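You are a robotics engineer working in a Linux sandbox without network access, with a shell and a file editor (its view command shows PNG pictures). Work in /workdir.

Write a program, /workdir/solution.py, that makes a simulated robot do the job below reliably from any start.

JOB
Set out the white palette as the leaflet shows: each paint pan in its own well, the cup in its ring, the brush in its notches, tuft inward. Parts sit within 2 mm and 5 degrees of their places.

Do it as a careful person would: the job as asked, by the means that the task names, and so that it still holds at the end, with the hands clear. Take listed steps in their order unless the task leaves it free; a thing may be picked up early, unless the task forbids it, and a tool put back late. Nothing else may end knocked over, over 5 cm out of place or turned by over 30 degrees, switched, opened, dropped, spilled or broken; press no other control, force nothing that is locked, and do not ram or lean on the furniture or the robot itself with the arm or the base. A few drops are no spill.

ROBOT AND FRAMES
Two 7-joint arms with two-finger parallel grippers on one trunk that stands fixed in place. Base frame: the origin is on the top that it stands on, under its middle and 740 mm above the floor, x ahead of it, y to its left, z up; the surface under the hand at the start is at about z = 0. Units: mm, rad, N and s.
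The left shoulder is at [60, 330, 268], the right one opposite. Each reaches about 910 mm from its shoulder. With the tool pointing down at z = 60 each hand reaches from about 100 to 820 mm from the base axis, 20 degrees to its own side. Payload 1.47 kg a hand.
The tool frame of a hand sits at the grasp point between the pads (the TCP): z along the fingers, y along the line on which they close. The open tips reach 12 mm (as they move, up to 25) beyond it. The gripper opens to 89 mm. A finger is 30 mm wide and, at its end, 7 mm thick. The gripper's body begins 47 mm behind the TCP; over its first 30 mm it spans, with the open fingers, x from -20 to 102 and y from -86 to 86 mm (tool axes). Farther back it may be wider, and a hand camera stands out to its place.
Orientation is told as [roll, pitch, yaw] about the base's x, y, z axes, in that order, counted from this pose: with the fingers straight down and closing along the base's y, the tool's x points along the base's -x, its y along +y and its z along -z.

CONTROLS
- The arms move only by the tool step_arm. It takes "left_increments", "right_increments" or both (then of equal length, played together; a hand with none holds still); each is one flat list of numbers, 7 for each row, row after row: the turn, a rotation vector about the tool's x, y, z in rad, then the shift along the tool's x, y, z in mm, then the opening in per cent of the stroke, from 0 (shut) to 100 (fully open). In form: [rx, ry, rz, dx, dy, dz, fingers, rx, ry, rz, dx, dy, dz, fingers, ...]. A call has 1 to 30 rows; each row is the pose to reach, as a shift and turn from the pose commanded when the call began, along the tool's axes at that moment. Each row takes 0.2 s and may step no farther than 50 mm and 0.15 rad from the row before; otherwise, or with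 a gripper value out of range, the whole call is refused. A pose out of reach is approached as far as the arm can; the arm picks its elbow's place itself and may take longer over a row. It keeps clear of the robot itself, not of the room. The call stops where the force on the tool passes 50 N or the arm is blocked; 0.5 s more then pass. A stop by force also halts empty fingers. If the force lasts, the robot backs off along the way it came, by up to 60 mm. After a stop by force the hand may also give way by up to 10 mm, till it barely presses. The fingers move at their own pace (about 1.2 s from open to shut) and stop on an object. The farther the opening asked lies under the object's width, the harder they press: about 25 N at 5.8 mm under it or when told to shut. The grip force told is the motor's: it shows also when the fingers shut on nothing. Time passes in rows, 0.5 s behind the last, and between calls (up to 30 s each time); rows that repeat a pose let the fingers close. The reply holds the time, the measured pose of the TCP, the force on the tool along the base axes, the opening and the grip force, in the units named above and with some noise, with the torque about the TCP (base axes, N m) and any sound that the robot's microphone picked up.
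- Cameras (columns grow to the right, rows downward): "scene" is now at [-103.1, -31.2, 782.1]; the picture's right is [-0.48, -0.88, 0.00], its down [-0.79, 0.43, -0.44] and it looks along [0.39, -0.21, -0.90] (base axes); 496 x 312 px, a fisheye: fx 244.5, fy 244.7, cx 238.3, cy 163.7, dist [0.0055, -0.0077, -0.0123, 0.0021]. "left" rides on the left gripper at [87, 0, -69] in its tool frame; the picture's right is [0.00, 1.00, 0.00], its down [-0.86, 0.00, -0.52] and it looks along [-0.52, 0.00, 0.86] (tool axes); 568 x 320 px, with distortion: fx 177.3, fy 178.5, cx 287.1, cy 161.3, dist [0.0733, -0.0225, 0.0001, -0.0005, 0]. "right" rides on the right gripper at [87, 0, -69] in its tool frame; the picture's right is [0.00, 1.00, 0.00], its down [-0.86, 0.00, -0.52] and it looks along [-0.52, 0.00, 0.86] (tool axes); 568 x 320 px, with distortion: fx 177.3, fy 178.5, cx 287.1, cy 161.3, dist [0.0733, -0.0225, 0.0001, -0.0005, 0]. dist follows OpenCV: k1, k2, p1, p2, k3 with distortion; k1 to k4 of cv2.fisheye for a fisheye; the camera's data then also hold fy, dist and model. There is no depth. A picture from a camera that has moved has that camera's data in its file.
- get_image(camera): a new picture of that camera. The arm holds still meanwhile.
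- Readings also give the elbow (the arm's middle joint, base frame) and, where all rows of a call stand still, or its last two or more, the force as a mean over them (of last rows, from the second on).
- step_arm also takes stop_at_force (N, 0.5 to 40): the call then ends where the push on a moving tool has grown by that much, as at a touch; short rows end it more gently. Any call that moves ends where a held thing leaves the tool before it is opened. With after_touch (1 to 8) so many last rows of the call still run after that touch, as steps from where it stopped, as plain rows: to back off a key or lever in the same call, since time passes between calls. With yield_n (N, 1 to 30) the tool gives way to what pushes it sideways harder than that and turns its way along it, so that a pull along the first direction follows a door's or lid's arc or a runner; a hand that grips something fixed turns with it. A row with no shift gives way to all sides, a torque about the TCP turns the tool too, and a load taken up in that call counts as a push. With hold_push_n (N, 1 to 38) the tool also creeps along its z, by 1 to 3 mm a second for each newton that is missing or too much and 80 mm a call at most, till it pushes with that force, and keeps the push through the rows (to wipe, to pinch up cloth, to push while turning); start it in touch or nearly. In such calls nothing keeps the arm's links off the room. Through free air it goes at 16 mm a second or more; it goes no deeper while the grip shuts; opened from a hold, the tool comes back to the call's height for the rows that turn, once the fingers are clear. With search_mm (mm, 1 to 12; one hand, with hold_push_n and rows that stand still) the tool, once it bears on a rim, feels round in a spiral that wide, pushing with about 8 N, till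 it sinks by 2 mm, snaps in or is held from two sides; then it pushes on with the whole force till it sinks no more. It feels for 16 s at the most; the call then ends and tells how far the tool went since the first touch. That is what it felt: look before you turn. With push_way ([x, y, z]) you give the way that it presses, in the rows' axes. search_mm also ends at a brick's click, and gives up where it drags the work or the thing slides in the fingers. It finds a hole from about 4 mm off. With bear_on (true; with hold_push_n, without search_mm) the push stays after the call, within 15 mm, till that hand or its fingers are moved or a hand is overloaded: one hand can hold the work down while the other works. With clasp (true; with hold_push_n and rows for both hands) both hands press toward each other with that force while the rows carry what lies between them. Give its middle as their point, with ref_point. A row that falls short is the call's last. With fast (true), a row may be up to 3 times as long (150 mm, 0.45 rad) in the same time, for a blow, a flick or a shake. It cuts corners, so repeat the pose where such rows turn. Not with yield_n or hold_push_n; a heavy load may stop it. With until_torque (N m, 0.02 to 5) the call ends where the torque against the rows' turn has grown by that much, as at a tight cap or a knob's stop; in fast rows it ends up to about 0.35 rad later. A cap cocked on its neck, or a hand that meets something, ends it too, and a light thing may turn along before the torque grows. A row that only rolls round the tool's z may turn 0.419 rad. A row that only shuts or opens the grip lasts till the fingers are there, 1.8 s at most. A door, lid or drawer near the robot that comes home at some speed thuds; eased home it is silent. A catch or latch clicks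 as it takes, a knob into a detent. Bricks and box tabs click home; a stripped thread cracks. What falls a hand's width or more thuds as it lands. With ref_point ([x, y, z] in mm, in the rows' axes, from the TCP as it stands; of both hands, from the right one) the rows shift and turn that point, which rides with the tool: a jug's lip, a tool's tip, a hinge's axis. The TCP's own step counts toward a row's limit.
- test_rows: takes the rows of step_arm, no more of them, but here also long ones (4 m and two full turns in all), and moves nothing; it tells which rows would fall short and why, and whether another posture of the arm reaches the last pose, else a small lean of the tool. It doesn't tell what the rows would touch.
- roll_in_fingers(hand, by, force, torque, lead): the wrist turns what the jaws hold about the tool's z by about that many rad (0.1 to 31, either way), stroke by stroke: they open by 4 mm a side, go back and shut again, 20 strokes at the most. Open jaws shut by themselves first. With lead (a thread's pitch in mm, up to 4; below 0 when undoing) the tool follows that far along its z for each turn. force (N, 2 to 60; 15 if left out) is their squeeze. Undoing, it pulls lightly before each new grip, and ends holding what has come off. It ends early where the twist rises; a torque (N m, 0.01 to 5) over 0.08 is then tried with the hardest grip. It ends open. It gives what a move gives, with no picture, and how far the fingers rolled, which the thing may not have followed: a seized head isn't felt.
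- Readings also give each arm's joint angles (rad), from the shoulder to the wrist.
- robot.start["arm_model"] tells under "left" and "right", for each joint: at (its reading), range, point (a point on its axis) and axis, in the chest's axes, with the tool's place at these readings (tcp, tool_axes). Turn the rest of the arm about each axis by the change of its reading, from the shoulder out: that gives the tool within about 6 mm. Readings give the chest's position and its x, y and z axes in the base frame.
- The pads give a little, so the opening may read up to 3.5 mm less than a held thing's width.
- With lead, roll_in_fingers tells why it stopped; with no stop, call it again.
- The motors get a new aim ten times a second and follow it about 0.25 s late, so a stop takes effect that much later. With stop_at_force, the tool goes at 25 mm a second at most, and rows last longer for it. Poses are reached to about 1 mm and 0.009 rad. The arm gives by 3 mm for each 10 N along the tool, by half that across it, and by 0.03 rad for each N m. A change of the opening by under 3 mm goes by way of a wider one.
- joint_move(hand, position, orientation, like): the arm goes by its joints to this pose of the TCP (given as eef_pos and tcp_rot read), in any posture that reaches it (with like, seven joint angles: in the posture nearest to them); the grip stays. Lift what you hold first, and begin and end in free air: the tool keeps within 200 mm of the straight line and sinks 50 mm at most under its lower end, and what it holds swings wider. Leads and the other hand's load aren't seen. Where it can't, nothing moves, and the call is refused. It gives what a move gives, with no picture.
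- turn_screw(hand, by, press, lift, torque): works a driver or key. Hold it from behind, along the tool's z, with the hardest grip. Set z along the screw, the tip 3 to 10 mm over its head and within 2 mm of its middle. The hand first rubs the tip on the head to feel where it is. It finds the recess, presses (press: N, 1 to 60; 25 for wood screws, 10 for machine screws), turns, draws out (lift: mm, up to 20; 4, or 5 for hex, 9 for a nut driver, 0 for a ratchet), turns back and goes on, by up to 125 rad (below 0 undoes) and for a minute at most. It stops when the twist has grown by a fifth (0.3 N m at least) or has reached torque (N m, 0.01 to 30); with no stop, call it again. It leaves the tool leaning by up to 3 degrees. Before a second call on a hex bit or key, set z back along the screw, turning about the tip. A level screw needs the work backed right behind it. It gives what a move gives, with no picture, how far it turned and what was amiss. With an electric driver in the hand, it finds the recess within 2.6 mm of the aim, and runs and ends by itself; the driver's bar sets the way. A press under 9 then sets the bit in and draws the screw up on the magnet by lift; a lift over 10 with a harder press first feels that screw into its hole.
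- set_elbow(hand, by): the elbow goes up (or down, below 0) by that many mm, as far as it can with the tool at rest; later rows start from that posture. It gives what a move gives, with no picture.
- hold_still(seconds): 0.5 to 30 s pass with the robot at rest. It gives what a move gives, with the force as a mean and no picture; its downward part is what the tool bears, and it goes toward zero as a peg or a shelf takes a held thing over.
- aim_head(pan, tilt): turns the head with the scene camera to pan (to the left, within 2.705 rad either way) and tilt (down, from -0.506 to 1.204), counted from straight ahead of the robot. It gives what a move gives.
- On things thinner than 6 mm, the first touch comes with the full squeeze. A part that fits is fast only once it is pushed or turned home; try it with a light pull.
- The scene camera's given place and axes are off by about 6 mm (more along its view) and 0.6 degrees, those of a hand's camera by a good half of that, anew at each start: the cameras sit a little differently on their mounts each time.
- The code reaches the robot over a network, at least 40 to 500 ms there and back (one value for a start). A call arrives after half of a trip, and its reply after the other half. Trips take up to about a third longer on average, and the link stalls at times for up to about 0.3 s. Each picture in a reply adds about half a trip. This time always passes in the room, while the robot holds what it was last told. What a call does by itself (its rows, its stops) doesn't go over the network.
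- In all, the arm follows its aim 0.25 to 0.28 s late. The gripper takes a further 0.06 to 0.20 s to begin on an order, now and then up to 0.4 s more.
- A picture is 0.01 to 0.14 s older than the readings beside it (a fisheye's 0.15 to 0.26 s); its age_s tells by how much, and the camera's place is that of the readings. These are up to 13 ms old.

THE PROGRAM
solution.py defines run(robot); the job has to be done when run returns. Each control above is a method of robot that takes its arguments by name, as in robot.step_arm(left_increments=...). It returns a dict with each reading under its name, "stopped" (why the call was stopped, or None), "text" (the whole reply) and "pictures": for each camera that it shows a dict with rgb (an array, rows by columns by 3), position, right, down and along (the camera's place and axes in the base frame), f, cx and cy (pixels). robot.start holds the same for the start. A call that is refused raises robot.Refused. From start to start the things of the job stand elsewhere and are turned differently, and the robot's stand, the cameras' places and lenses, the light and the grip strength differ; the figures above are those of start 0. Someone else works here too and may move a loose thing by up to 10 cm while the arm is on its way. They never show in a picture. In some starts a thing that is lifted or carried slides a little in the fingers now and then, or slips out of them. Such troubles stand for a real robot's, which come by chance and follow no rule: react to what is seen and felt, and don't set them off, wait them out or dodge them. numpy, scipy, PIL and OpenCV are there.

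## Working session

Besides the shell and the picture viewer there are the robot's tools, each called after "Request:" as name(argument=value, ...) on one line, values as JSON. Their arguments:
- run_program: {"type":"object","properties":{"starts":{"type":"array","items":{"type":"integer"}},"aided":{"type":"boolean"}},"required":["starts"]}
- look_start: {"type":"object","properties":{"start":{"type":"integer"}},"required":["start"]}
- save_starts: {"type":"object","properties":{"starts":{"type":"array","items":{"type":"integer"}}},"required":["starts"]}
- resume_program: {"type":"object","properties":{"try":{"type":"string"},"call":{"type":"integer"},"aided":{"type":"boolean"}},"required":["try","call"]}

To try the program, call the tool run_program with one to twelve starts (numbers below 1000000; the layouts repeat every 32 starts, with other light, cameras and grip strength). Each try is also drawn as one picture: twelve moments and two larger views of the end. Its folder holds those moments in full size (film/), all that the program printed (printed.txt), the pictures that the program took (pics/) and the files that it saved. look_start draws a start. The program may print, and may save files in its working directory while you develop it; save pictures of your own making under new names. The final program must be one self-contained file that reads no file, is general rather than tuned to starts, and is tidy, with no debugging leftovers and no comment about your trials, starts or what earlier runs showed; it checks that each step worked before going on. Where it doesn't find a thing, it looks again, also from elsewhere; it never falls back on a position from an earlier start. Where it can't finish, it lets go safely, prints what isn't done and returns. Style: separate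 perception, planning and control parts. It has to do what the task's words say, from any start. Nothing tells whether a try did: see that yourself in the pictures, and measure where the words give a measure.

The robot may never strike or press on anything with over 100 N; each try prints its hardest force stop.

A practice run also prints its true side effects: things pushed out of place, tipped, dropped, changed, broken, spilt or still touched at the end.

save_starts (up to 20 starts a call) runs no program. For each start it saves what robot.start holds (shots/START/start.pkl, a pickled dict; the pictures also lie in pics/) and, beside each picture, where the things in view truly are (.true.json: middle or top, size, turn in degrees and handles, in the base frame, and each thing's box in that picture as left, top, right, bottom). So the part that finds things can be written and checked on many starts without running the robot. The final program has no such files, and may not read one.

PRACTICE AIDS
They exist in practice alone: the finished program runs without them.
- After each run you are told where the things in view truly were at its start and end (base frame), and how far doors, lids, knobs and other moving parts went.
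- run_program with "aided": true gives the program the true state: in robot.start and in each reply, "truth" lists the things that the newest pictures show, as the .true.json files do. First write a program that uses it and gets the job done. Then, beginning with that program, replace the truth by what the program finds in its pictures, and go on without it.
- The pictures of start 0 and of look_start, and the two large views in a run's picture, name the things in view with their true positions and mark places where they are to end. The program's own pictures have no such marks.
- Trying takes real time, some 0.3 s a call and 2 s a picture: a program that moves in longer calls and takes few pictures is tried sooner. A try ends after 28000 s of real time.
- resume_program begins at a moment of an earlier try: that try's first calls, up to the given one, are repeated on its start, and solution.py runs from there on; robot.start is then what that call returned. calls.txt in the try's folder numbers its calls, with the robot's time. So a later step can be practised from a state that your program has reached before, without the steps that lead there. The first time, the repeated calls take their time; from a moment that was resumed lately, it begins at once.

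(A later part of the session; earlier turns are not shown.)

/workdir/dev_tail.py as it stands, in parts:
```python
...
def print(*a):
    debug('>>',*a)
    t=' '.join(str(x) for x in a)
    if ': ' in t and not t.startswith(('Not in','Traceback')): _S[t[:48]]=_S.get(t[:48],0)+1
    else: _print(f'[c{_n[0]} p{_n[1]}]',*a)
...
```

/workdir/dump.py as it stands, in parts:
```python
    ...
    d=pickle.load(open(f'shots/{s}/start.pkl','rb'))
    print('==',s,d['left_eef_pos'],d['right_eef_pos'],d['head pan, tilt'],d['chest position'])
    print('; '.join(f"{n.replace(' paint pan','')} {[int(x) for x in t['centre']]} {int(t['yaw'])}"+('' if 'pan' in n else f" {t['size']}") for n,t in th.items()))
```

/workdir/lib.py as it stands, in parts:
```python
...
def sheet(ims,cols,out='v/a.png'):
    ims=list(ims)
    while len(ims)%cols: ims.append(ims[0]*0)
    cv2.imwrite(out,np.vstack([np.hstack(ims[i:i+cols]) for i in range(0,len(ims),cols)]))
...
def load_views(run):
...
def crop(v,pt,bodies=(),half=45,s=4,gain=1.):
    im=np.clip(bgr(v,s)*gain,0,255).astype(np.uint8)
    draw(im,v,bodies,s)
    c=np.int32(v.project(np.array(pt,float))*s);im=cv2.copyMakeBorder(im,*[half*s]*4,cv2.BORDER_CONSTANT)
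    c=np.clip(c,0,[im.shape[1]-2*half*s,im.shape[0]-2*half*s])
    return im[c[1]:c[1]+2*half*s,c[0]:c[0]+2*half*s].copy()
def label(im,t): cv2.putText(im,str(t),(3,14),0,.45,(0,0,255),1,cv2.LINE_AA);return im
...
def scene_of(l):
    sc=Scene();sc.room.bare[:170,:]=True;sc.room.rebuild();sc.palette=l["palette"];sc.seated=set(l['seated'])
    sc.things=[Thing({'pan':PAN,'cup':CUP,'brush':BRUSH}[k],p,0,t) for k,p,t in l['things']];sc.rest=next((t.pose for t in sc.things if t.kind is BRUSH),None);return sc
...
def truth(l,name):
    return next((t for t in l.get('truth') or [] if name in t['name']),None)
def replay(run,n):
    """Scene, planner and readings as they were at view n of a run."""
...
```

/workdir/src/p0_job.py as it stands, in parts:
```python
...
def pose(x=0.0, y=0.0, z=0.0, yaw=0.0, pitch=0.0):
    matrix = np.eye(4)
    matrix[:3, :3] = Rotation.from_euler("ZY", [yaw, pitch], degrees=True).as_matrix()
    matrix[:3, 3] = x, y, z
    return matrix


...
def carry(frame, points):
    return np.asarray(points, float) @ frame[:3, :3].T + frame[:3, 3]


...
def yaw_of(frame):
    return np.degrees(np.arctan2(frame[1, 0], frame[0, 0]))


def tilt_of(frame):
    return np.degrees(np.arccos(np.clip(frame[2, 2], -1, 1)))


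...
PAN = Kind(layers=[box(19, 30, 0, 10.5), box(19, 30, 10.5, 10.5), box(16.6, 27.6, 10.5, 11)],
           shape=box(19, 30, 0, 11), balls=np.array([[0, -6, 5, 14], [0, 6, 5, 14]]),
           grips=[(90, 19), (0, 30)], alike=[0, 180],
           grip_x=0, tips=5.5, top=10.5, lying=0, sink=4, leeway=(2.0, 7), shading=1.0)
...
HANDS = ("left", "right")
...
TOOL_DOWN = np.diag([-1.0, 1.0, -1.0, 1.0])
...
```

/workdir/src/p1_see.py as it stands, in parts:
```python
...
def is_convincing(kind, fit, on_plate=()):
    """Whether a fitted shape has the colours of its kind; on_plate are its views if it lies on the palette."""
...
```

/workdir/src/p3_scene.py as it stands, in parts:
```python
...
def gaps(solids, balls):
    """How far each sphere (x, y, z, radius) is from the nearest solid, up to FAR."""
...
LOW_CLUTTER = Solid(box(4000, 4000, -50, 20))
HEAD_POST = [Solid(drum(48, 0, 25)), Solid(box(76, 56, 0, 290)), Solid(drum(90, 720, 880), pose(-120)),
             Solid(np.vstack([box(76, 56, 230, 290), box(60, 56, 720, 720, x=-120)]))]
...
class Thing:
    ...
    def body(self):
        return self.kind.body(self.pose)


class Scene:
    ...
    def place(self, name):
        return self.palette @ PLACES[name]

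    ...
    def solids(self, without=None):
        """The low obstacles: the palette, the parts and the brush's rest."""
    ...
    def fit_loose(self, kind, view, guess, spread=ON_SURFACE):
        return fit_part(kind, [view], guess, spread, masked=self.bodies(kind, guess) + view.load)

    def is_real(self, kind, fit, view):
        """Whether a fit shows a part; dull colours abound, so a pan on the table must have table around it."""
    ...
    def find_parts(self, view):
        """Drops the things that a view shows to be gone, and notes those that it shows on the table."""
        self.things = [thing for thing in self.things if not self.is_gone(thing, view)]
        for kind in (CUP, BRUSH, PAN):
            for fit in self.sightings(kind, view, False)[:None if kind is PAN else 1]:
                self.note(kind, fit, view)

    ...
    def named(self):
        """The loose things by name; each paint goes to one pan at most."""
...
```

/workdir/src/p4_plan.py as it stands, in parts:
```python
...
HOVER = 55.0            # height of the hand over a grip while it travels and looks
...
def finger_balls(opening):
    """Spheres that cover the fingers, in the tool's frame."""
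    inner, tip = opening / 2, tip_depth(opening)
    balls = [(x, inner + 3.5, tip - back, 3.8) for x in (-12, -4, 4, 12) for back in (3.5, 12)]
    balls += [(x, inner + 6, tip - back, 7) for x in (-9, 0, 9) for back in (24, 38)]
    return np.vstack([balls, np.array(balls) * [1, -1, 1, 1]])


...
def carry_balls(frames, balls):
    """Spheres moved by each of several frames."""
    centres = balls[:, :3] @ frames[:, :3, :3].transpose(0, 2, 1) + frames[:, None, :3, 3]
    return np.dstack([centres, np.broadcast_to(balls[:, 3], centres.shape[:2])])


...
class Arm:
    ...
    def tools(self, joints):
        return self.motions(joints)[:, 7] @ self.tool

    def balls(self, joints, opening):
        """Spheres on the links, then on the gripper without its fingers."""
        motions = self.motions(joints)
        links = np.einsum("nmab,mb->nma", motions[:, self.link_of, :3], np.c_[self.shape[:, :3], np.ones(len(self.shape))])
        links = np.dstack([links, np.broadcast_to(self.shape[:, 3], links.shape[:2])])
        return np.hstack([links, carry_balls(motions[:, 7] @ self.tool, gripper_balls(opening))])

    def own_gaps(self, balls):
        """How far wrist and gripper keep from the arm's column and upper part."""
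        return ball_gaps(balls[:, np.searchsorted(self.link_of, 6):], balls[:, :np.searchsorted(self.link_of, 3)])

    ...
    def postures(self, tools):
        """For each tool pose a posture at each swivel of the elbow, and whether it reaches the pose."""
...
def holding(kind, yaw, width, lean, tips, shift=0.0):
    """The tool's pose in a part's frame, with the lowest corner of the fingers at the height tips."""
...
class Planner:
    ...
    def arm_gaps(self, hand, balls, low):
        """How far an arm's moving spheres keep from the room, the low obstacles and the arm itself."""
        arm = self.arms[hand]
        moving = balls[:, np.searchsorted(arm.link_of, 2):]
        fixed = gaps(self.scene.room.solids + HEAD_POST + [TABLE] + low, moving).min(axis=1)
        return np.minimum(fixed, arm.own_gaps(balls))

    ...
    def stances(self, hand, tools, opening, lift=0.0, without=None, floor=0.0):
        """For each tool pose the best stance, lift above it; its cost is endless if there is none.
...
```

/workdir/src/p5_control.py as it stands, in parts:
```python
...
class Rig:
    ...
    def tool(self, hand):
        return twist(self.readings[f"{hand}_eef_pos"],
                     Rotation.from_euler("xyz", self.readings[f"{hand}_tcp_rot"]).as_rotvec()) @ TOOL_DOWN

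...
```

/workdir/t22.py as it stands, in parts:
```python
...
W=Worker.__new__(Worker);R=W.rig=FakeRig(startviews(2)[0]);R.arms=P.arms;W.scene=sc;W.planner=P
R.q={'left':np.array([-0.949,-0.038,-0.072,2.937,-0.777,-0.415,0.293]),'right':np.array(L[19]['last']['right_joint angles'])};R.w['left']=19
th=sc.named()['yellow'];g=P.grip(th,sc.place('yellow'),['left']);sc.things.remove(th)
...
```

```bash
cd /workdir && python rep.py 014_start9 | grep -v "| [-0-9.,>]* FIT([-0-9.,]*)$" | cut -c1-400 | head -50; grep -n "SOUND" runs/014_start9/debug.txt | head; python rep.py 014_start10 | grep -v "| [-0-9.,>]* FIT([-0-9.,]*)$" | cut -c1-300 | head -20
```

```text
== 014_start9
c54 p22 survey ['left', 'right'] [279.   82.2] -93.14852868362749   14 []
c77 p25 orange [213, 369, 0] l w30 l35 | -0.,-0.6,4.>-0.2,-0.5,3.5 | 1.4,0.8,3.5>1.4,0.7,3.3 |(1.6, 0) 0.8,1.,3.6>0.9,1.,3.5 |(-1.6, 0) 0.4,-0.3,0. FIT(0.,,0.,,0.)
c206 p39 blue [140, 118, 0] r w30 l0
c220 p40 STOP joint_move right [275.5, 29.4, 97.3] stopped (right hand): the held thing left the tool; the commanded pose is now the measur
c220 p40 >> blue: it left the fingers blu(24.3,,10.5,,3.1)
c254 p49 teal [165, -96, 0] r w19 l0
c265 p50 >> teal: the fingers did not close on it
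c268 p51 teal [109, -112, 0] r w19 l0 | 0.2,-0.1,4.3>0.7,1.1,4.1 | -0.,-0.,4.3>0.1,1.1,4.2 |(1.6, 0) -0.5,0.1,4.2>-0.6,1.,4. |(-1.6, 0) 0.1,-0.1,0.4 FIT(0.,,,0.2,,0.)
c310 p55 green [289, -118, 0] r w30 l0 | 0.1,-0.7,2.6>-0.2,-0.6,2.5
c329 p57 >> green: it left the fingers
c330 p57 STOP step_arm right [232.2, 161.3, 49.3] stopped in row 1 (right hand): the held thing left the tool; the commanded pose is now th gre(0.5,,-0.1,,-0.7)
c381 p67 brown [108, 184, 0] r w30 l0 | -0.7,-0.5,4.9>-0.5,-0.5,2. | -0.4,0.8,6.1>-1.4,0.9,5.8 |(1.6, 0) 0.2,0.2,6.>-0.5,0.4,5.9 |(-1.6, 0) 0.4,-0.5,5.1>0.8,-0.4,1.9 |(0, 1.4) 0.3,0.5,6.1>-0.4,0.4,6. |(0, -1.4) -0.1,0.4,2.2>-0.9,0.2,1.8 |(3.2, 0) -0.5,0.1,6.>-1.2,0.3,5.9 |(-3.2, 0) -0.1,0.5,6.>-1.3,1.2,5.8
c448 p70 >> brown: it does not go into its place
c449 p70 STOP joint_move right [196.4, 98.4, 83.3] stopped (right hand): the held thing left the tool; the commanded pose is now the measur
c449 p70 >> brown: it left the fingers
c498 p86 >> brown: it was not found
c588 p97 brush [412, -104, 15] r w9 l0 | -0.1,-0.1,0.1 FIT(0.,,,0.3,,0.) yel(-0.2,,-0.1,,-0.1) ora(0.1,,-0.1,,-0.8) red(-0.3,,-0.2,,-0.9) pin(0.7,,0.,,,-0.5) pur(-0.3,,0.,,,-0.9) blu(0.3,,0.4,,-0.7) tea(-0.1,,-0.1,,-0.5) gre(0.5,,0.3,,-1.) bei(0.5,,-0.2,,3.4) bei(1.,,,0.7,,-1.2) gre(-0.2,,0.,,,1.1) bla(0.5,,0.,,,-0.6) cup(0.4,,-1.8,,-1.1) bru(-0.4,,0.6,,0.1)
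c676 p122 >> brown: it was not found yel(-0.2,,-0.2,,-0.2) ora(0.1,,-0.1,,-0.8) red(-0.3,,-0.2,,-0.9) pin(0.8,,-0.1,,-0.8) pur(-0.3,,-0.1,,-0.7) blu(0.2,,0.3,,-0.4) tea(-0.1,,-0.2,,-0.4) gre(0.5,,0.2,,-1.2) bei(0.6,,-0.4,,3.1) gre(-0.1,,0.1,,0.5) bla(0.5,,-0.1,,-0.4) cup(0.4,,-1.6,,-1.) bru(-0.5,,0.6,,0.3)
c688 p125 >> Not in place: brown
c688 p125 >> palette [278.9  82.3] -93.1 cpu 145 clock 1121.5
== 014_start10
c51 p22 survey ['left', 'right'] [253.9  54.5] -91.41240823547164   14 []
c157 p37 blue [37, -138, 0] l w30 l35
c168 p38 >> blue: it left the fingers
c169 p38 STOP joint_move left [42.4, -139.6, 90.9] stopped (left hand): the held thing left the tool; the commanded pose is now the measure
c234 p48 beige [91, 189, 0] r w19 l12
c239 p49 >> beige: it is no longer there
c245 p50 beige [90, 188, 0] r w19 l12
c252 p51 >> beige: it is no longer there
c259 p52 beige [90, 189, 0] r w19 l12
c267 p53 >> beige: it is no longer there
c274 p54 beige [90, 189, 0] r w19 l12
c282 p55 >> beige: it is no longer there
c289 p56 beige [90, 189, 0] r w19 l12
c297 p57 >> beige: it is no longer there
c304 p58 beige [90, 189, 0] r w19 l12
c312 p59 >> beige: it is no longer there
c319 p60 beige [90, 189, 0] r w19 l12
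c327 p61 >> beige: it is no longer there
c334 p62 beige [90, 188, 0] r w19 l12
```

```bash
cd /workdir && cat > t23.py <<'E'
from lib import *
L=load_views('014_start9')
ims=[]
for n in (67,68,69,70,71,72):
    l=L[n];v=l['v'];t=truth(l,'brown')
    print(n,l['cam'],l['call'],t and {k:t[k] for k in t if k not in('name','box')})
    pt=v.tool[:3,3]+v.tool[:3,2]*20 if l['held'] is not None else (t['middle'] if t and 'middle' in t else (184,137,5))
    ims.append(label(crop(v,pt,v.load,half=40,s=5),n))
    if l['held'] is not None: print('  held',(v.tool@l['held'])[:3,3],yaw_of(v.tool@l['held']))
sheet(ims,3)
E
python t23.py; sed -n '/c385 /,/c452 /p' runs/014_start9/moves.txt | cut -c1-130 | head -24
```

```text
67 right 387 {'centre': [108.0, 184.0, 6.0], 'size': [19.0, 30.0, 11.0], 'yaw': -59.0, 'tilt': 0, 'foot_top_z': [0.0, 11.0]}
68 right 394 {'centre': [229.0, 97.0, 71.0], 'size': [19.0, 30.0, 11.0], 'yaw': 87.0, 'tilt': 0, 'foot_top_z': [65.0, 76.0]}
  held [229.59  97.79  67.2 ] -92.99105014973263
69 right 406 {'centre': [229.0, 97.0, 71.0], 'size': [19.0, 30.0, 11.0], 'yaw': 87.0, 'tilt': 0, 'foot_top_z': [65.0, 77.0]}
  held [229.39  97.89  67.5 ] -93.10564170875878
70 right 451 {'centre': [184.0, 137.0, 6.0], 'size': [19.0, 30.0, 11.0], 'yaw': 18.0, 'tilt': 180, 'foot_top_z': [0.0, 11.0]}
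71 right 453 {'centre': [184.0, 137.0, 6.0], 'size': [19.0, 30.0, 11.0], 'yaw': 18.0, 'tilt': 180, 'foot_top_z': [0.0, 11.0]}
72 right 455 {'centre': [184.0, 137.0, 6.0], 'size': [19.0, 30.0, 11.0], 'yaw': 18.0, 'tilt': 180, 'foot_top_z': [0.0, 11.0]}
[c385 p67] t633.0 joint_move right [155.4, 113.9, 86.4] w44.2 F[-0.8, -0.4, -0.2] q[1.333, 0.166, 0.026, 2.286, -0.009, 0.688, 2.4
[c386 p67] t634.1 joint_move right [107.9, 183.5, 84.9] w44.2 F[-1.1, 0.1, -0.3] q[1.464, 0.342, 0.016, 2.039, -0.01, 0.763, 2.527
[c389 p68] t637.6 step_arm right [108.6, 184.0, 43.7] w44.2 F[0.2, -0.7, 0.2] q[1.461, 0.424, 0.017, 2.058, -0.012, 0.658, 2.527] 
[c390 p68] t639.2 step_arm right [108.6, 183.6, 29.4] w44.2 F[-0.5, 0.8, 0.6] q[1.459, 0.456, 0.017, 2.059, -0.014, 0.627, 2.52] d
[c391 p68] t640.8 step_arm right [108.6, 183.6, 29.5] w29.8 F[0.0, 0.0, 0.0] q[1.459, 0.456, 0.017, 2.059, -0.014, 0.627, 2.52] dq
[c392 p68] t642.3 step_arm right [109.2, 183.9, 83.9] w29.8 F[0.0, 0.3, -0.4] q[1.456, 0.344, 0.023, 2.039, -0.012, 0.759, 2.517] 
[c393 p68] t646.4 joint_move right [229.6, 97.9, 96.7] w29.8 F[0.4, -0.3, -1.0] q[1.164, 0.162, 0.03, 2.255, -0.007, 0.724, -0.319
[c396 p69] t649.4 step_arm right [229.4, 97.1, 49.9] w29.8 F[-0.1, 0.2, 0.4] q[1.208, 0.265, -0.014, 2.283, 0.005, 0.595, -0.328] 
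[c397 p69] t650.5 step_arm right [229.3, 98.7, 47.3] w29.8 F[0.3, -0.3, 0.0] q[1.208, 0.276, -0.012, 2.276, 0.005, 0.59, -0.326] d
[c398 p69] t651.6 step_arm right [230.4, 97.6, 47.3] w29.8 F[-0.5, 0.6, 0.5] q[1.206, 0.274, -0.012, 2.279, 0.007, 0.59, -0.33] dq
[c399 p69] t653.0 step_arm right [229.1, 98.7, 46.4] w29.8 F[-1.6, 0.1, -0.7] q[1.206, 0.279, -0.01, 2.276, 0.007, 0.59, -0.328] d
[c400 p69] t655.4 step_arm right [229.1, 98.5, 43.5] w29.8 F[-0.2, -0.8, 7.7] q[1.204, 0.283, -0.01, 2.281, 0.005, 0.576, -0.326] 
[c401 p69] t656.2 step_arm right [229.0, 98.2, 43.6] w29.8 F[0.8, 2.6, 1.7] q[1.204, 0.281, -0.009, 2.285, 0.005, 0.571, -0.326] d
[c402 p69] t657.5 step_arm right [228.2, 97.5, 50.4] w29.8 F[0.0, -0.4, 0.4] q[1.204, 0.264, -0.009, 2.283, 0.003, 0.595, -0.325] 
[c403 p69] t658.9 step_arm right [228.2, 96.9, 97.2] w29.8 F[-0.3, 0.2, 0.6] q[1.196, 0.157, 0.0, 2.26, 0.0, 0.724, -0.321] dq0.00
[c404 p69] t660.5 joint_move left [360.4, 330.0, 369.8] w35.9 F[0.3, -0.2, -0.1] q[-0.003, -0.585, 0.002, 2.162, 0.002, 1.567, 0.0
[c405 p69] t661.4 joint_move right [229.4, 98.0, 97.0] w29.8 F[-0.2, 0.2, 1.1] q[1.194, 0.162, 0.0, 2.253, 0.0, 0.726, -0.323] dq0
[c408 p70] t664.4 step_arm right [229.3, 97.9, 49.5] w29.8 F[-0.1, 0.4, -0.4] q[1.187, 0.269, 0.007, 2.279, -0.003, 0.595, -0.319]
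[c409 p70] t665.4 step_arm right [229.3, 98.2, 48.1] w29.8 F[0.2, 0.6, -0.3] q[1.187, 0.272, 0.007, 2.278, -0.005, 0.592, -0.319] 
[c410 p70] t666.4 step_arm right [230.5, 98.4, 48.1] w29.8 F[-0.5, 0.5, -0.9] q[1.185, 0.274, 0.007, 2.276, -0.003, 0.592, -0.323]
[c411 p70] t667.4 step_arm right [230.5, 98.5, 47.6] w29.8 F[0.4, 0.4, -0.2] q[1.185, 0.276, 0.007, 2.276, -0.005, 0.59, -0.321] d
[c412 p70] t669.9 step_arm right [230.6, 99.5, 47.3] w29.8 F[0.3, -0.2, 6.2] q[1.192, 0.276, 0.003, 2.276, -0.019, 0.585, -0.305] 
[c413 p70] t670.7 step_arm right [230.7, 99.1, 47.4] w29.8 F[0.6, 0.8, 3.1] q[1.189, 0.276, 0.005, 2.276, -0.016, 0.586, -0.311] d
[c414 p70] t671.9 step_arm right [229.8, 97.6, 54.3] w29.8 F[-0.2, -0.2, 0.1] q[1.187, 0.257, 0.007, 2.276, -0.014, 0.611, -0.311]
```

View /workdir/v/a.png

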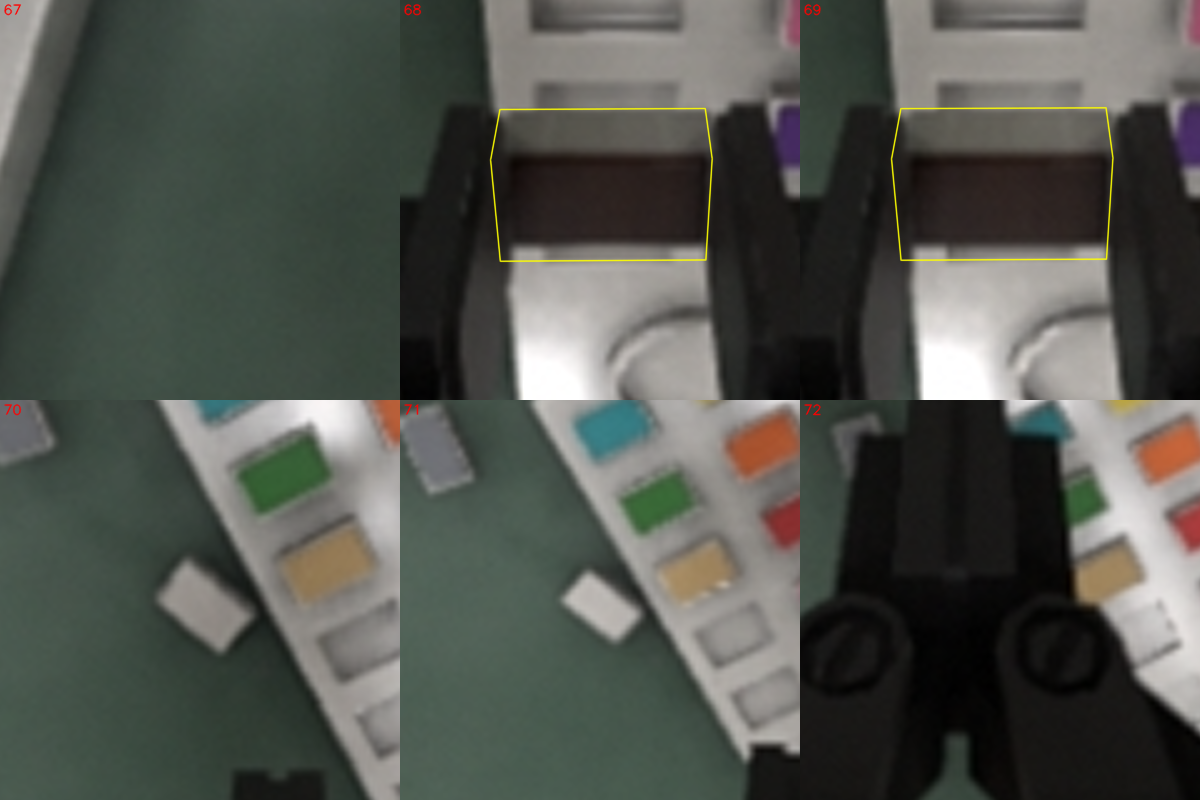

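```bash
cd /workdir && cat > t24.py <<'E'
from lib import *
L=load_views('014_start10')
ims=[]
for n in (48,49,50):
    l=L[n];v=l['v'];sc=scene_of(l);t=truth(l,'beige');print(n,t['centre'],t['yaw'])
    th=sc.named().get('beige');print(' known',th.pose[:3,3],yaw_of(th.pose),len(th.tones))
    sc.find_parts(v);th2=sc.named().get('beige');print(' after',th2 is th, th2 and th2.pose[:3,3])
    f=sc.fit_loose(PAN,v,th.pose);print(' fit',f.pose[:3,3],yaw_of(f.pose),f.score,f.colours.round().tolist(),is_convincing(PAN,f),sc.is_real(PAN,f,v))
    ims.append(label(crop(v,th.pose[:3,3],[PAN.body(f.pose)],half=40,s=5),n))
sheet(ims,3)
import glob
for d in sorted(glob.glob('runs/01[34]_*')):
    L=load_views(d[5:]);out=[]
    for n,l in enumerate(L):
        if l['held'] is None or l['cam']=='scene': continue
        P=l['v'].tool@l['held']
        ts=[t for t in l['truth'] or [] if 'centre' in t and norm(np.array(t['centre'])-P[:3,3])<25]
        if not ts: continue
        t=ts[0];h=t['size'][2]/2 if 'brush' not in t['name'] else 0
        e=np.array(t['centre'])-carry(P,[0,0,h]);et=e@(pose(yaw=yaw_of(l['v'].tool@TOOL_DOWN))[:3,:3])
        if norm(e)>1.4 or t['tilt']>1: out.append(f"{n}{t['name'][:6]}{et.round(1)}t{t['tilt']}l{tilt_of(l['v'].tool@TOOL_DOWN):.0f}")
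    print(d[5:],' '.join(out))
E
python t24.py
```

```text
48 [90.0, 189.0, 6.0] -119.0
 known [ 90.89 188.64   0.  ] 61.44098409158947 9
 after True [ 90.89 188.64   0.  ]
 fit [ 89.47 188.85   0.  ] 61.316772451874556 0.9657049905403468 [[84.0, 83.0, 80.0], [177.0, 176.0, 173.0], [203.0, 175.0, 139.0]] True False
49 [90.0, 189.0, 6.0] -119.0Traceback (most recent call last):
  File "/workdir/t24.py", line 6, in <module>
    th=sc.named().get('beige');print(' known',th.pose[:3,3],yaw_of(th.pose),len(th.tones))
                                              ^^^^^^^
AttributeError: 'NoneType' object has no attribute 'pose'
```

View /workdir/v/a.png

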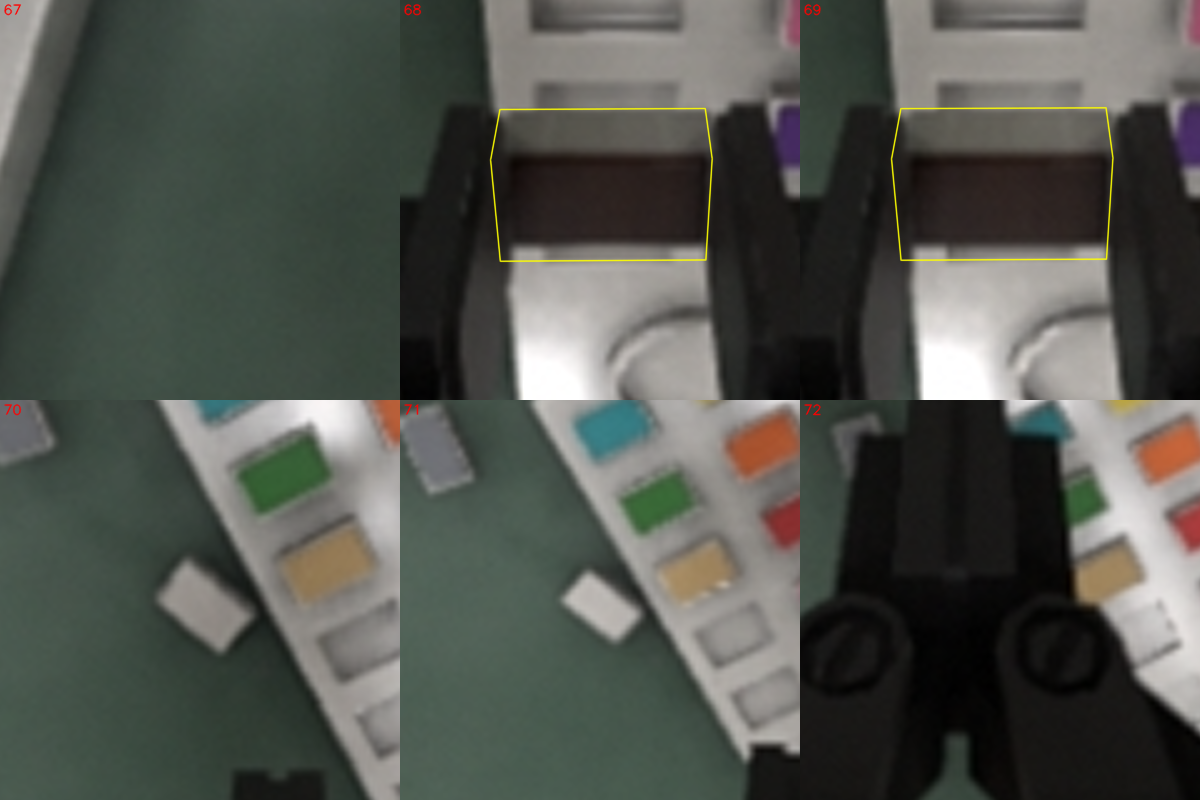

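```bash
cd /workdir && sed -i 's/for n in (48,49,50):/for n in (48,50):/; s/    ims.append(label(crop(v,th.pose.*/&;ims.append(label(crop(View(dict(v.picture,rgb=(v.table[...,None]*[255,255,255]).astype(np.uint8)),v.lens),th.pose[:3,3],[PAN.body(f.pose)],half=40,s=4),n))/; s/half=40,s=5/half=40,s=4/; s/sheet(ims,3)/sheet(ims,4)/' t24.py && python t24.py
```

```text
48 [90.0, 189.0, 6.0] -119.0
 known [ 90.89 188.64   0.  ] 61.44098409158947 9
 after True [ 90.89 188.64   0.  ]
 fit [ 89.47 188.85   0.  ] 61.316772451874556 0.9657049905403468 [[84.0, 83.0, 80.0], [177.0, 176.0, 173.0], [203.0, 175.0, 139.0]] True False
50 [90.0, 189.0, 6.0] -119.0
 known [ 90.1  188.21  -0.  ] 61.36717963559088 1
 after True [ 90.1  188.21  -0.  ]
 fit [ 90.2 188.4  -0. ] 61.41725941978613 0.9726837986581047 [[65.0, 66.0, 63.0], [206.0, 202.0, 199.0], [202.0, 174.0, 136.0]] True False
013_start1 35pink p[ 0.2 -2.  -0.6]t0l55 68waterc[ 0.3  0.2 -0.1]t90l0
013_start11 28red pa[-0.1  0.2 -1.2]t4l12 91waterc[0.6 0.  1.2]t90l0 116grey p[-0.5  0.1  2.5]t0l0
013_start4 23yellow[-3.6  3.2 -0.1]t0l55 65waterc[0.2 0.3 0.5]t90l0 77grey p[ 0.9  0.5 -2.3]t0l0 78grey p[ 1.1 -0.  -2.4]t1l0
013_start5 62waterc[ 0.7 -0.5  0.7]t90l0 68waterc[0.2 0.7 0.2]t90l0
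014_start10 43teal p[-1.5  0.2  0.4]t0l0 80waterc[0.9 0.1 0.8]t90l0
014_start15 36pink p[-1.5  0.   0.2]t0l0 42pink p[-1.7  0.3  4. ]t9l0 51blue p[ 1.5  0.1 -0. ]t0l0 70brown [-1.5 -0.1 -0.4]t0l55 87waterc[-1.1  0.4 -0.1]t90l0
014_start2 
014_start7 23yellow[ 1.5 -0.1  0.4]t0l35 26orange[-1.5 -0.7  0.7]t0l0 27orange[-2.1 -0.4  0.2]t0l0 30red pa[ 1.5 -0.3  1. ]t0l12 46teal p[-2.9 -0.5  0.7]t0l25 64black [1.4 0.5 0.6]t0l12 67small [-1.4 -0.2  0. ]t0l0 71waterc[-1.8  0.   0.3]t90l0 77waterc[ 0.2 -0.   0.1]t90l0 86teal p[-1.5 -0.3 -0.5]t0l25 91beige [ 1.6 -0.3  0. ]t0l0
014_start8 35blue p[ 0.7 -0.1 -1.5]t0l25 43green [1.5 0.1 0.3]t0l25 61waterc[ 0.4 -0.1  0.7]t90l0
014_start9 23yellow[1.7 0.3 0.7]t0l0 27orange[ 0.9 -0.2  0.6]t2l35 30red pa[ 1.5  0.3 -1.6]t4l25 36purple[ 0.2 -0.1 -1.4]t0l0 47blue p[-0.1 -0.4  1.4]t0l12 56green [-0.6 -0.1 -2.6]t0l0 68brown [ 0.8 -0.6 -1.7]t0l0 69brown [ 0.9 -0.3 -2. ]t0l0 98waterc[-0.2 -0.  -0. ]t90l0
```

View /workdir/v/a.png

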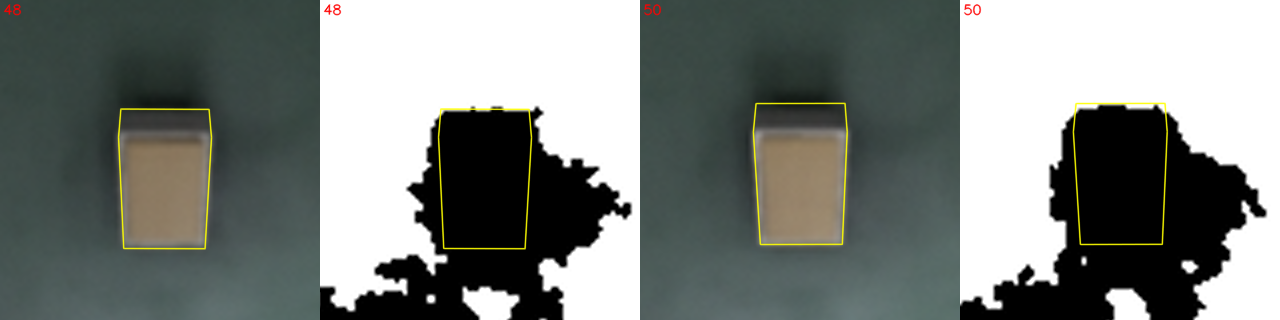

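```bash
cd /workdir && python rep.py 014_start7 | cut -c1-330 | uniq -f2 -c | cut -c5- | head -60
```

```text
  1 == 014_start7
  1 c55 p22 survey ['left', 'right'] [138.9 115.8] -89.63000274445017   14 []
  1 c55 p22 yellow [175, 416, 0] l w19 l35 | -0.2,-0.6,0.1 FIT(0.4,,-0.3,,0.)
  1 c79 p25 orange [282, 97, 0] r w30 l0 | 0.4,0.4,3.9>0.7,0.4,3.9 | 1.1,-1.,0. FIT(0.5,,-0.,,,0.)
  1 c113 p29 red [215, -183, 0] r w19 l12 | -0.2,0.5,3.1>0.5,-0.9,-0.2 FIT(0.5,,0.,,,0.)
  1 c136 p32 pink [334, 249, 0] r w30 l0 | 0.7,0.3,-0.2 FIT(-0.3,,-0.4,,0.)
  1 c159 p35 purple [346, -170, 0] l w30 l0 | -0.9,0.5,4.1>1.,0.2,-0.2 FIT(-0.8,,0.,,,-0.)
  1 c186 p38 blue [124, -61, 0] r w30 l0 | -1.5,0.5,2.4>-1.4,0.4,-0.1 FIT(0.3,,-0.4,,0.)
  1 c210 p41 teal [105, -192, 0] r w19 l55
  1 c225 p43 TEST right hand would fall short: row 3 (row 3: the arm would meet the robot's body; short by 19.0 mm and 0.0 rad; no clear postur
  1 c225 p43 >> teal: its place is out of reach
  1 c233 p44 >> teal: it cannot be reached where it seems to be
  1 c237 p45 teal [300, 180, 0] r w30 l25
  1 c249 p46 >> teal: its place cannot be reached with this grip
  7 c255 p47 >> teal: it cannot be reached where it seems to be
  1 c268 p53 green [268, -27, 0] r w30 l12 | 0.7,-0.1,3.7>1.1,-0.1,3.6 | 0.6,-0.5,4.1>0.9,-0.5,3.9 |(1.6, 0) 0.4,0.2,4.>1.4,0.2,4. |(-1.6, 0) 0.4,0.2,4.>1.9,0.1,3.8 |(0, 1.4) 0.6,0.2,4.>1.6,0.3,3.8 |(0, -1.4) 0.,-0.5,0.1 FIT(0.7,,-0.,,,-0.)
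  1 c325 p57 beige [400, 296, 0] r w30 l0
  1 c326 p57 >> beige: no free way was found
  1 c326 p57 beige [400, 296, 0] r w30 l0
  1 c327 p57 >> beige: no free way was found
  1 c327 p57 beige [400, 296, 0] r w30 l0
  1 c328 p57 >> beige: no free way was found
  1 c328 p57 beige [400, 296, 0] r w30 l0
  1 c329 p57 >> beige: no free way was found
  1 c329 p57 beige [400, 296, 0] r w30 l0
  1 c330 p57 >> beige: no free way was found
  1 c330 p57 beige [400, 296, 0] r w30 l0
  1 c331 p57 >> beige: no free way was found
  1 c331 p57 beige [400, 296, 0] r w30 l0
  1 c332 p57 >> beige: no free way was found
  1 c332 p57 beige [400, 296, 0] r w30 l0
  1 c333 p57 >> beige: no free way was found
  1 c333 p57 beige [400, 296, 0] r w30 l0
  1 c334 p57 >> beige: no free way was found
  1 c334 p57 beige [400, 296, 0] r w30 l0
  1 c335 p57 >> beige: no free way was found
  1 c335 p57 brown [286, 392, 0] l w30 l12 | -0.,0.1,2.6>1.,0.1,-0.1 FIT(-0.4,,-0.1,,0.)
  1 c360 p60 grey [364, 56, 0] l w30 l0 | 0.7,0.1,-0. FIT(-0.7,,0.,,,0.)
  1 c379 p63 black [218, -241, 0] l w19 l12 | 0.3,-0.3,3.7>-0.4,0.8,-0.4 FIT(-0.,,,-0.1,,0.)
  1 c401 p66 cup [236, 523, 0] l w40 l0 | -0.5,-0.7,4.8>0.5,-0.3,4.4 | -0.5,-0.8,4.8>0.3,0.2,3.8 |(1.6, 0) 0.4,-0.1,0.5 FIT(-0.7,,-1.2,,0.)
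  1 c441 p70 brush [353, -52, 15] r w9 l0 | 0.5,0.5,5.>-0.3,-1.1,-0.1 FIT(1.3,,-0.8,,0.) bru(2.1,,-0.9,,0.4)
  1 c471 p76 brush [190, 157, 28] r w9 l0 | 0.4,0.1,0.1 FIT(0.8,,-0.7,,0.) yel(-0.1,,-0.1,,0.5) ora(0.2,,-0.3,,-0.1) red(0.5,,-0.5,,-0.8) pin(0.,,,-0.7,,-0.1) pur(-0.4,,0.1,,-0.2) blu(0.2,,-0.3,,-0.3) gre(0.2,,-0.3,,-0.1) bro(-0.1,,-0.4,,-0.2) gre(0.1,,0.7,,-6.9) gre(-0.3,,0.1,,1.2) bla(-0.3,,-0.3,,0.1) cup(-0.6,,-0.8,,-0.7) bru(0.5
  1 c508 p85 teal [303, 180, 0] r w30 l25 | 0.5,0.5,4.3>1.3,0.8,4.1 | 0.1,0.7,4.1>0.9,1.1,4.1 |(1.6, 0) -0.3,-0.7,3.6>-1.3,-1.2,0.3 FIT(-0.3,,-0.4,,0. UNCONV , [[82, 81, 80], [204, 180, 177], [26, 122, 134]]))
  1 c561 p90 >> teal: the palette could not be seen from two sides
  1 c561 p90 beige [400, 298, 0] r w30 l0
  1 c581 p91 REFUSED joint_move it found no way there; nothing moved
  1 c581 p91 >> beige: joint_move was refused: it found no way there; nothing moved
  1 c587 p92 beige [300, 60, 0] r w19 l12
  1 c598 p93 REFUSED joint_move it found no way there; nothing moved
  1 c598 p93 >> beige: joint_move was refused: it found no way there; nothing moved
  1 c604 p94 beige [300, 140, 0] r w19 l0
  1 c615 p95 REFUSED joint_move it found no way there; nothing moved
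  1 c615 p95 >> beige: joint_move was refused: it found no way there; nothing moved
  1 c622 p96 beige [301, 140, 0] r w19 l0 | 0.2,-0.2,3.5>0.5,-1.,-0.3 FIT(0.5,,2.1,,0.)
  1 c659 p101 REFUSED joint_move it found no way there; nothing moved bei(0.6,,-1.2,,2.4) yel(-0.1,,0.1,,0.4) ora(0.2,,-0.2,,-0.1) red(0.5,,-0.4,,-0.7) pin(-0.2,,-0.7,,-0.4) pur(-0.5,,0.1,,-0.4) blu(0.2,,-0.3,,-0.4) tea(0.5,,0.,,,0.6) gre(0.2,,-0.3,,-0.4) bei(0.4,,0.1,,0.9) bro(-0.5,,-0.4,,0.2) gre(-0.8,,0.,,,1.4) bla(-0.1,,-0.1,,-0
  1 c676 p105 >> The palette is set out.
  1 c676 p105 >> palette [139.1 115.7] -89.7 cpu 404 clock 1442.0
```

```bash
cd /workdir && cat > t25.py <<'E'
from lib import *
L,sc,P=replay('014_start7',45)
def parts(P,hand,q,opening,load=np.zeros((0,4))):
    arm=P.arms[hand];q=np.array([q]);balls=arm.balls(q,opening);sc=P.scene
    mv=balls[:,np.searchsorted(arm.link_of,2):]
    ends=carry_balls(arm.tools(q),np.vstack([finger_balls(opening)[::2],load]))
    f=lambda s,b:(round(gaps(s,b).min(),1),int(gaps(s,b).argmin())-b.shape[1])
    return dict(room=f(sc.room.solids,mv),post=f(HEAD_POST,mv),low=f(sc.solids(),mv),col=f([a.column for a in P.arms.values()],mv),own=arm.own_gaps(balls).round(1),
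       e_col=f([a.column for a in P.arms.values()],ends),e_low=f(sc.solids()+[LOW_CLUTTER],ends),e_post=f(HEAD_POST,ends))
goal=sc.place('teal');print(goal[:3,3])
for w,yaw in((30,0),(19,90)):
  for lean in (0,12,-12,-25,-32,25,35,45,55,62):
    for turn in (0,180):
        tool=goal@pose(yaw=turn)@holding(PAN,yaw,w,lean,5.5)
        for hand in HANDS:
            s=P.stances(hand,tool[None],w+6,HOVER,None,16)[0]
            j,v=P.arms[hand].postures(tool[None])
            if v.any():
                g=[P.arm_gaps(hand,P.arms[hand].balls(q[None],w+6),sc.solids()+[a.column for a in P.arms.values()])[0] for q in j[0][v[0]]]
                if max(g)>-8: print(w,lean,turn,hand,round(s.cost,1),np.round(g),parts(P,hand,j[0][v[0]][np.argmax(g)],w+6))
L,sc,P=replay('014_start7',56)
l=L[56];q=l['last']['right_joint angles'];print(q,l['last']['right_eef_pos'],l['last']['left_joint angles']);print(parts(P,'right',q,44))
E
python t25.py 2>&1 | sed 's/np.float64//g; s/array//g'; grep -n "c32[3-7] " runs/014_start7/moves.txt | cut -c1-200
```

```text
[ 88.52 227.31  12.  ]
30 -12 180 right inf [  4.   4. -42. -60.] {'room': ((80.0), -24), 'post': ((50.4), -13), 'low': ((39.5), -8), 'col': ((4.3), -3), 'own': ([312.]), 'e_col': ((2.5), -14), 'e_low': ((-2.7), -4), 'e_post': ((80.0), -14)}
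30 -25 180 left 6.8 [23.] {'room': ((80.0), -24), 'post': ((63.1), -11), 'low': ((36.2), -2), 'col': ((22.6), -5), 'own': ([46.8]), 'e_col': ((0.7), -14), 'e_low': ((-2.3), -11), 'e_post': ((80.0), -14)}
30 -25 180 right 5.3 [-20.  23.  23. -69. -74.] {'room': ((80.0), -24), 'post': ((33.6), -13), 'low': ((36.2), -2), 'col': ((22.6), -5), 'own': ([293.5]), 'e_col': ((0.7), -14), 'e_low': ((-2.3), -11), 'e_post': ((80.0), -14)}
30 -32 180 left 4.3 [23. 23. 23. 23. 23.] {'room': ((80.0), -24), 'post': ((39.1), -11), 'low': ((22.8), -2), 'col': ((28.8), -5), 'own': ([53.2]), 'e_col': ((1.5), -14), 'e_low': ((-2.2), -11), 'e_post': ((80.0), -14)}
30 -32 180 right inf [ -5. -40. -13.  23. -26.] {'room': ((80.0), -24), 'post': ((29.4), -17), 'low': ((22.8), -2), 'col': ((28.8), -5), 'own': ([281.8]), 'e_col': ((1.5), -14), 'e_low': ((-2.2), -11), 'e_post': ((80.0), -14)}
30 62 0 left inf [ -1. -47.] {'room': ((80.0), -24), 'post': ((-0.7), -13), 'low': ((18.6), -5), 'col': ((39.1), -2), 'own': ([67.1]), 'e_col': ((9.8), -4), 'e_low': ((-2.6), -14), 'e_post': ((80.0), -14)}
19 45 0 left inf [-1. -1. -1.] {'room': ((80.0), -24), 'post': ((80.0), -24), 'low': ((30.7), -8), 'col': ((-1.1), -4), 'own': ([23.]), 'e_col': ((2.9), -8), 'e_low': ((-2.3), -14), 'e_post': ((80.0), -14)}
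19 45 0 right inf [ -1.  -1.  -1.  -1. -17.] {'room': ((80.0), -24), 'post': ((76.2), -20), 'low': ((30.7), -8), 'col': ((-1.1), -4), 'own': ([324.8]), 'e_col': ((2.9), -8), 'e_low': ((-2.3), -7), 'e_post': ((80.0), -14)}
19 55 0 right 4.5 [  6.   6.   6.   6. -30.] {'room': ((80.0), -24), 'post': ((80.0), -24), 'low': ((24.2), -8), 'col': ((6.4), -4), 'own': ([330.1]), 'e_col': ((4.1), -11), 'e_low': ((-2.4), -14), 'e_post': ((80.0), -14)}
19 62 0 left inf [11.] {'room': ((80.0), -24), 'post': ((80.0), -24), 'low': ((18.8), -8), 'col': ((10.7), -5), 'own': ([35.9]), 'e_col': ((4.5), -11), 'e_low': ((-2.6), -14), 'e_post': ((80.0), -14)}
19 62 0 right 3.3 [ 11.  11.  11.  11. -24.] {'room': ((80.0), -24), 'post': ((80.0), -24), 'low': ((18.8), -8), 'col': ((10.7), -5), 'own': ([334.2]), 'e_col': ((4.5), -11), 'e_low': ((-2.6), -14), 'e_post': ((80.0), -14)}
[0.595, 0.41, 0.927, 2.185, -0.583, 0.559, -2.794] [88.1, 193.4, 97.2] [0.504, -0.59, 0.01, 2.166, 0.007, 1.569, -0.012]
{'room': ((80.0), -24), 'post': ((11.9), -13), 'low': ((80.0), -24), 'col': ((47.0), -4), 'own': ([271.9]), 'e_col': ((38.1), -14), 'e_low': ((47.9), -4), 'e_post': ((80.0), -14)}
251:[c323 p56] t752.6 step_arm right [88.9, 194.7, 44.2] w36.1 F[0.5, 0.5, -0.3] q[0.73, 0.524, 0.759, 2.175, -0.744, 0.463, -2.684] dq0.00  
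252:[c324 p56] t754.5 step_arm right [88.1, 193.4, 97.2] w36.1 F[-0.1, -0.2, -0.6] q[0.595, 0.41, 0.927, 2.185, -0.583, 0.559, -2.794] dq0.00  
253:[c326 p57] t758.3 step_arm right [88.2, 193.7, 98.1] w43.7 F[0.9, -1.0, 0.2] q[0.593, 0.41, 0.93, 2.183, -0.579, 0.56, -2.796] dq0.00  
254:[c327 p57] t768.8 step_arm right [88.2, 193.7, 98.0] w43.7 F[-0.6, -0.1, 0.6] q[0.593, 0.41, 0.93, 2.183, -0.579, 0.56, -2.796] dq0.00  
```

```bash
cd /workdir && cat exp3.py ed.py; python - <<'E'
import glob,json,collections
c=collections.Counter()
for f in glob.glob('shots/*/pics/*scene.true.json'):
    for t in json.load(open(f))['things']: c[t['name']+str(t.get('size'))]+=1
for k,n in c.items():
    if ' pan' not in k: print(n,k)
E
grep -c "left the fingers" runs/01[34]_*/debug.txt; ls runs | tail -12
```

```text
def run(robot):
    d=pickle.load(open('/workdir/shots/2/start.pkl','rb')) if 'arm_model' not in robot.start else robot.start
    rig=Rig(robot);a=Arm('left',d);h='left';rig.fingers[h]=0
    q0=rig.joints(h);T0=rig.tool(h);q1=np.array([-0.35,-0.49,0,2.91,-0.31,1.27,2.78])
    def go(q,T=None,like=True):
        T=a.tools(q[None])[0] if T is None else T
        o=Rotation.from_matrix((T@TOOL_DOWN)[:3,:3]).as_euler('xyz')
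        try:
            r=robot.joint_move(hand=h,position=T[:3,3].tolist(),orientation=o.tolist(),**({'like':q.tolist()} if like else {}));rig.readings=r;return 'ok '+str(np.round(rig.joints(h),2).tolist())
        except robot.Refused as e: return 'REF '+str(e)[:60]
    _print(q0,T0[:3,3],rig.opening(h))
    for q in([-0.7,-0.31,-0.04,2.87,-0.84,0.47,1.81],[-0.49,-0.36,-0.06,2.48,-0.71,0.62,0.44]):
        r=go(np.array(q));_print(q,r)
        if r[0]=='o': return
    for f in(.4,.3,.2,.15):
        q=q0+f*(q1-q0);r=go(q);_print(f,r)
        if r[0]=='o': return
    _print('nolike',go(np.array([-0.49,-0.36,-0.06,2.48,-0.71,0.62,0.44]),like=False))
def sub(f,old,new,n=1):
    p='/workdir/src/'+[x for x in __import__('os').listdir('/workdir/src') if x.startswith(f)][0];s=open(p).read()
    assert s.count(old)==n,(f,s.count(old),old[:80]);open(p,'w').write(s.replace(old,new))
def between(f,a,b,new):
    p='/workdir/src/'+[x for x in __import__('os').listdir('/workdir/src') if x.startswith(f)][0];s=open(p).read()
    assert s.count(a)==1,(f,s.count(a),a);i=s.index(a);j=s.index(b,i+len(a)) if b else len(s);open(p,'w').write(s[:i]+new+s[j:])
16 watercolour palette[270.0, 150.0, 30.0]
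16 small water cup[40.0, 40.0, 34.0]
16 watercolour brush[9.0, 9.0, 159.0]
7 brush rest[90.0, 28.0, 17.0]
11 palette leaflet[420.0, 193.0, 265.0]
5 easel mast[280.0, 20.0, 12.0]
1 easel leg[12.0, 18.0, 266.0]
runs/013_start1/debug.txt:0
runs/013_start11/debug.txt:2
runs/013_start4/debug.txt:0
runs/013_start5/debug.txt:0
runs/014_start10/debug.txt:1
runs/014_start15/debug.txt:2
runs/014_start2/debug.txt:0
runs/014_start7/debug.txt:0
runs/014_start8/debug.txt:0
runs/014_start9/debug.txt:3
013_start1
013_start11
013_start4
013_start5
014_start10
014_start15
014_start2
014_start7
014_start8
014_start9
015_start2
016_start2
```

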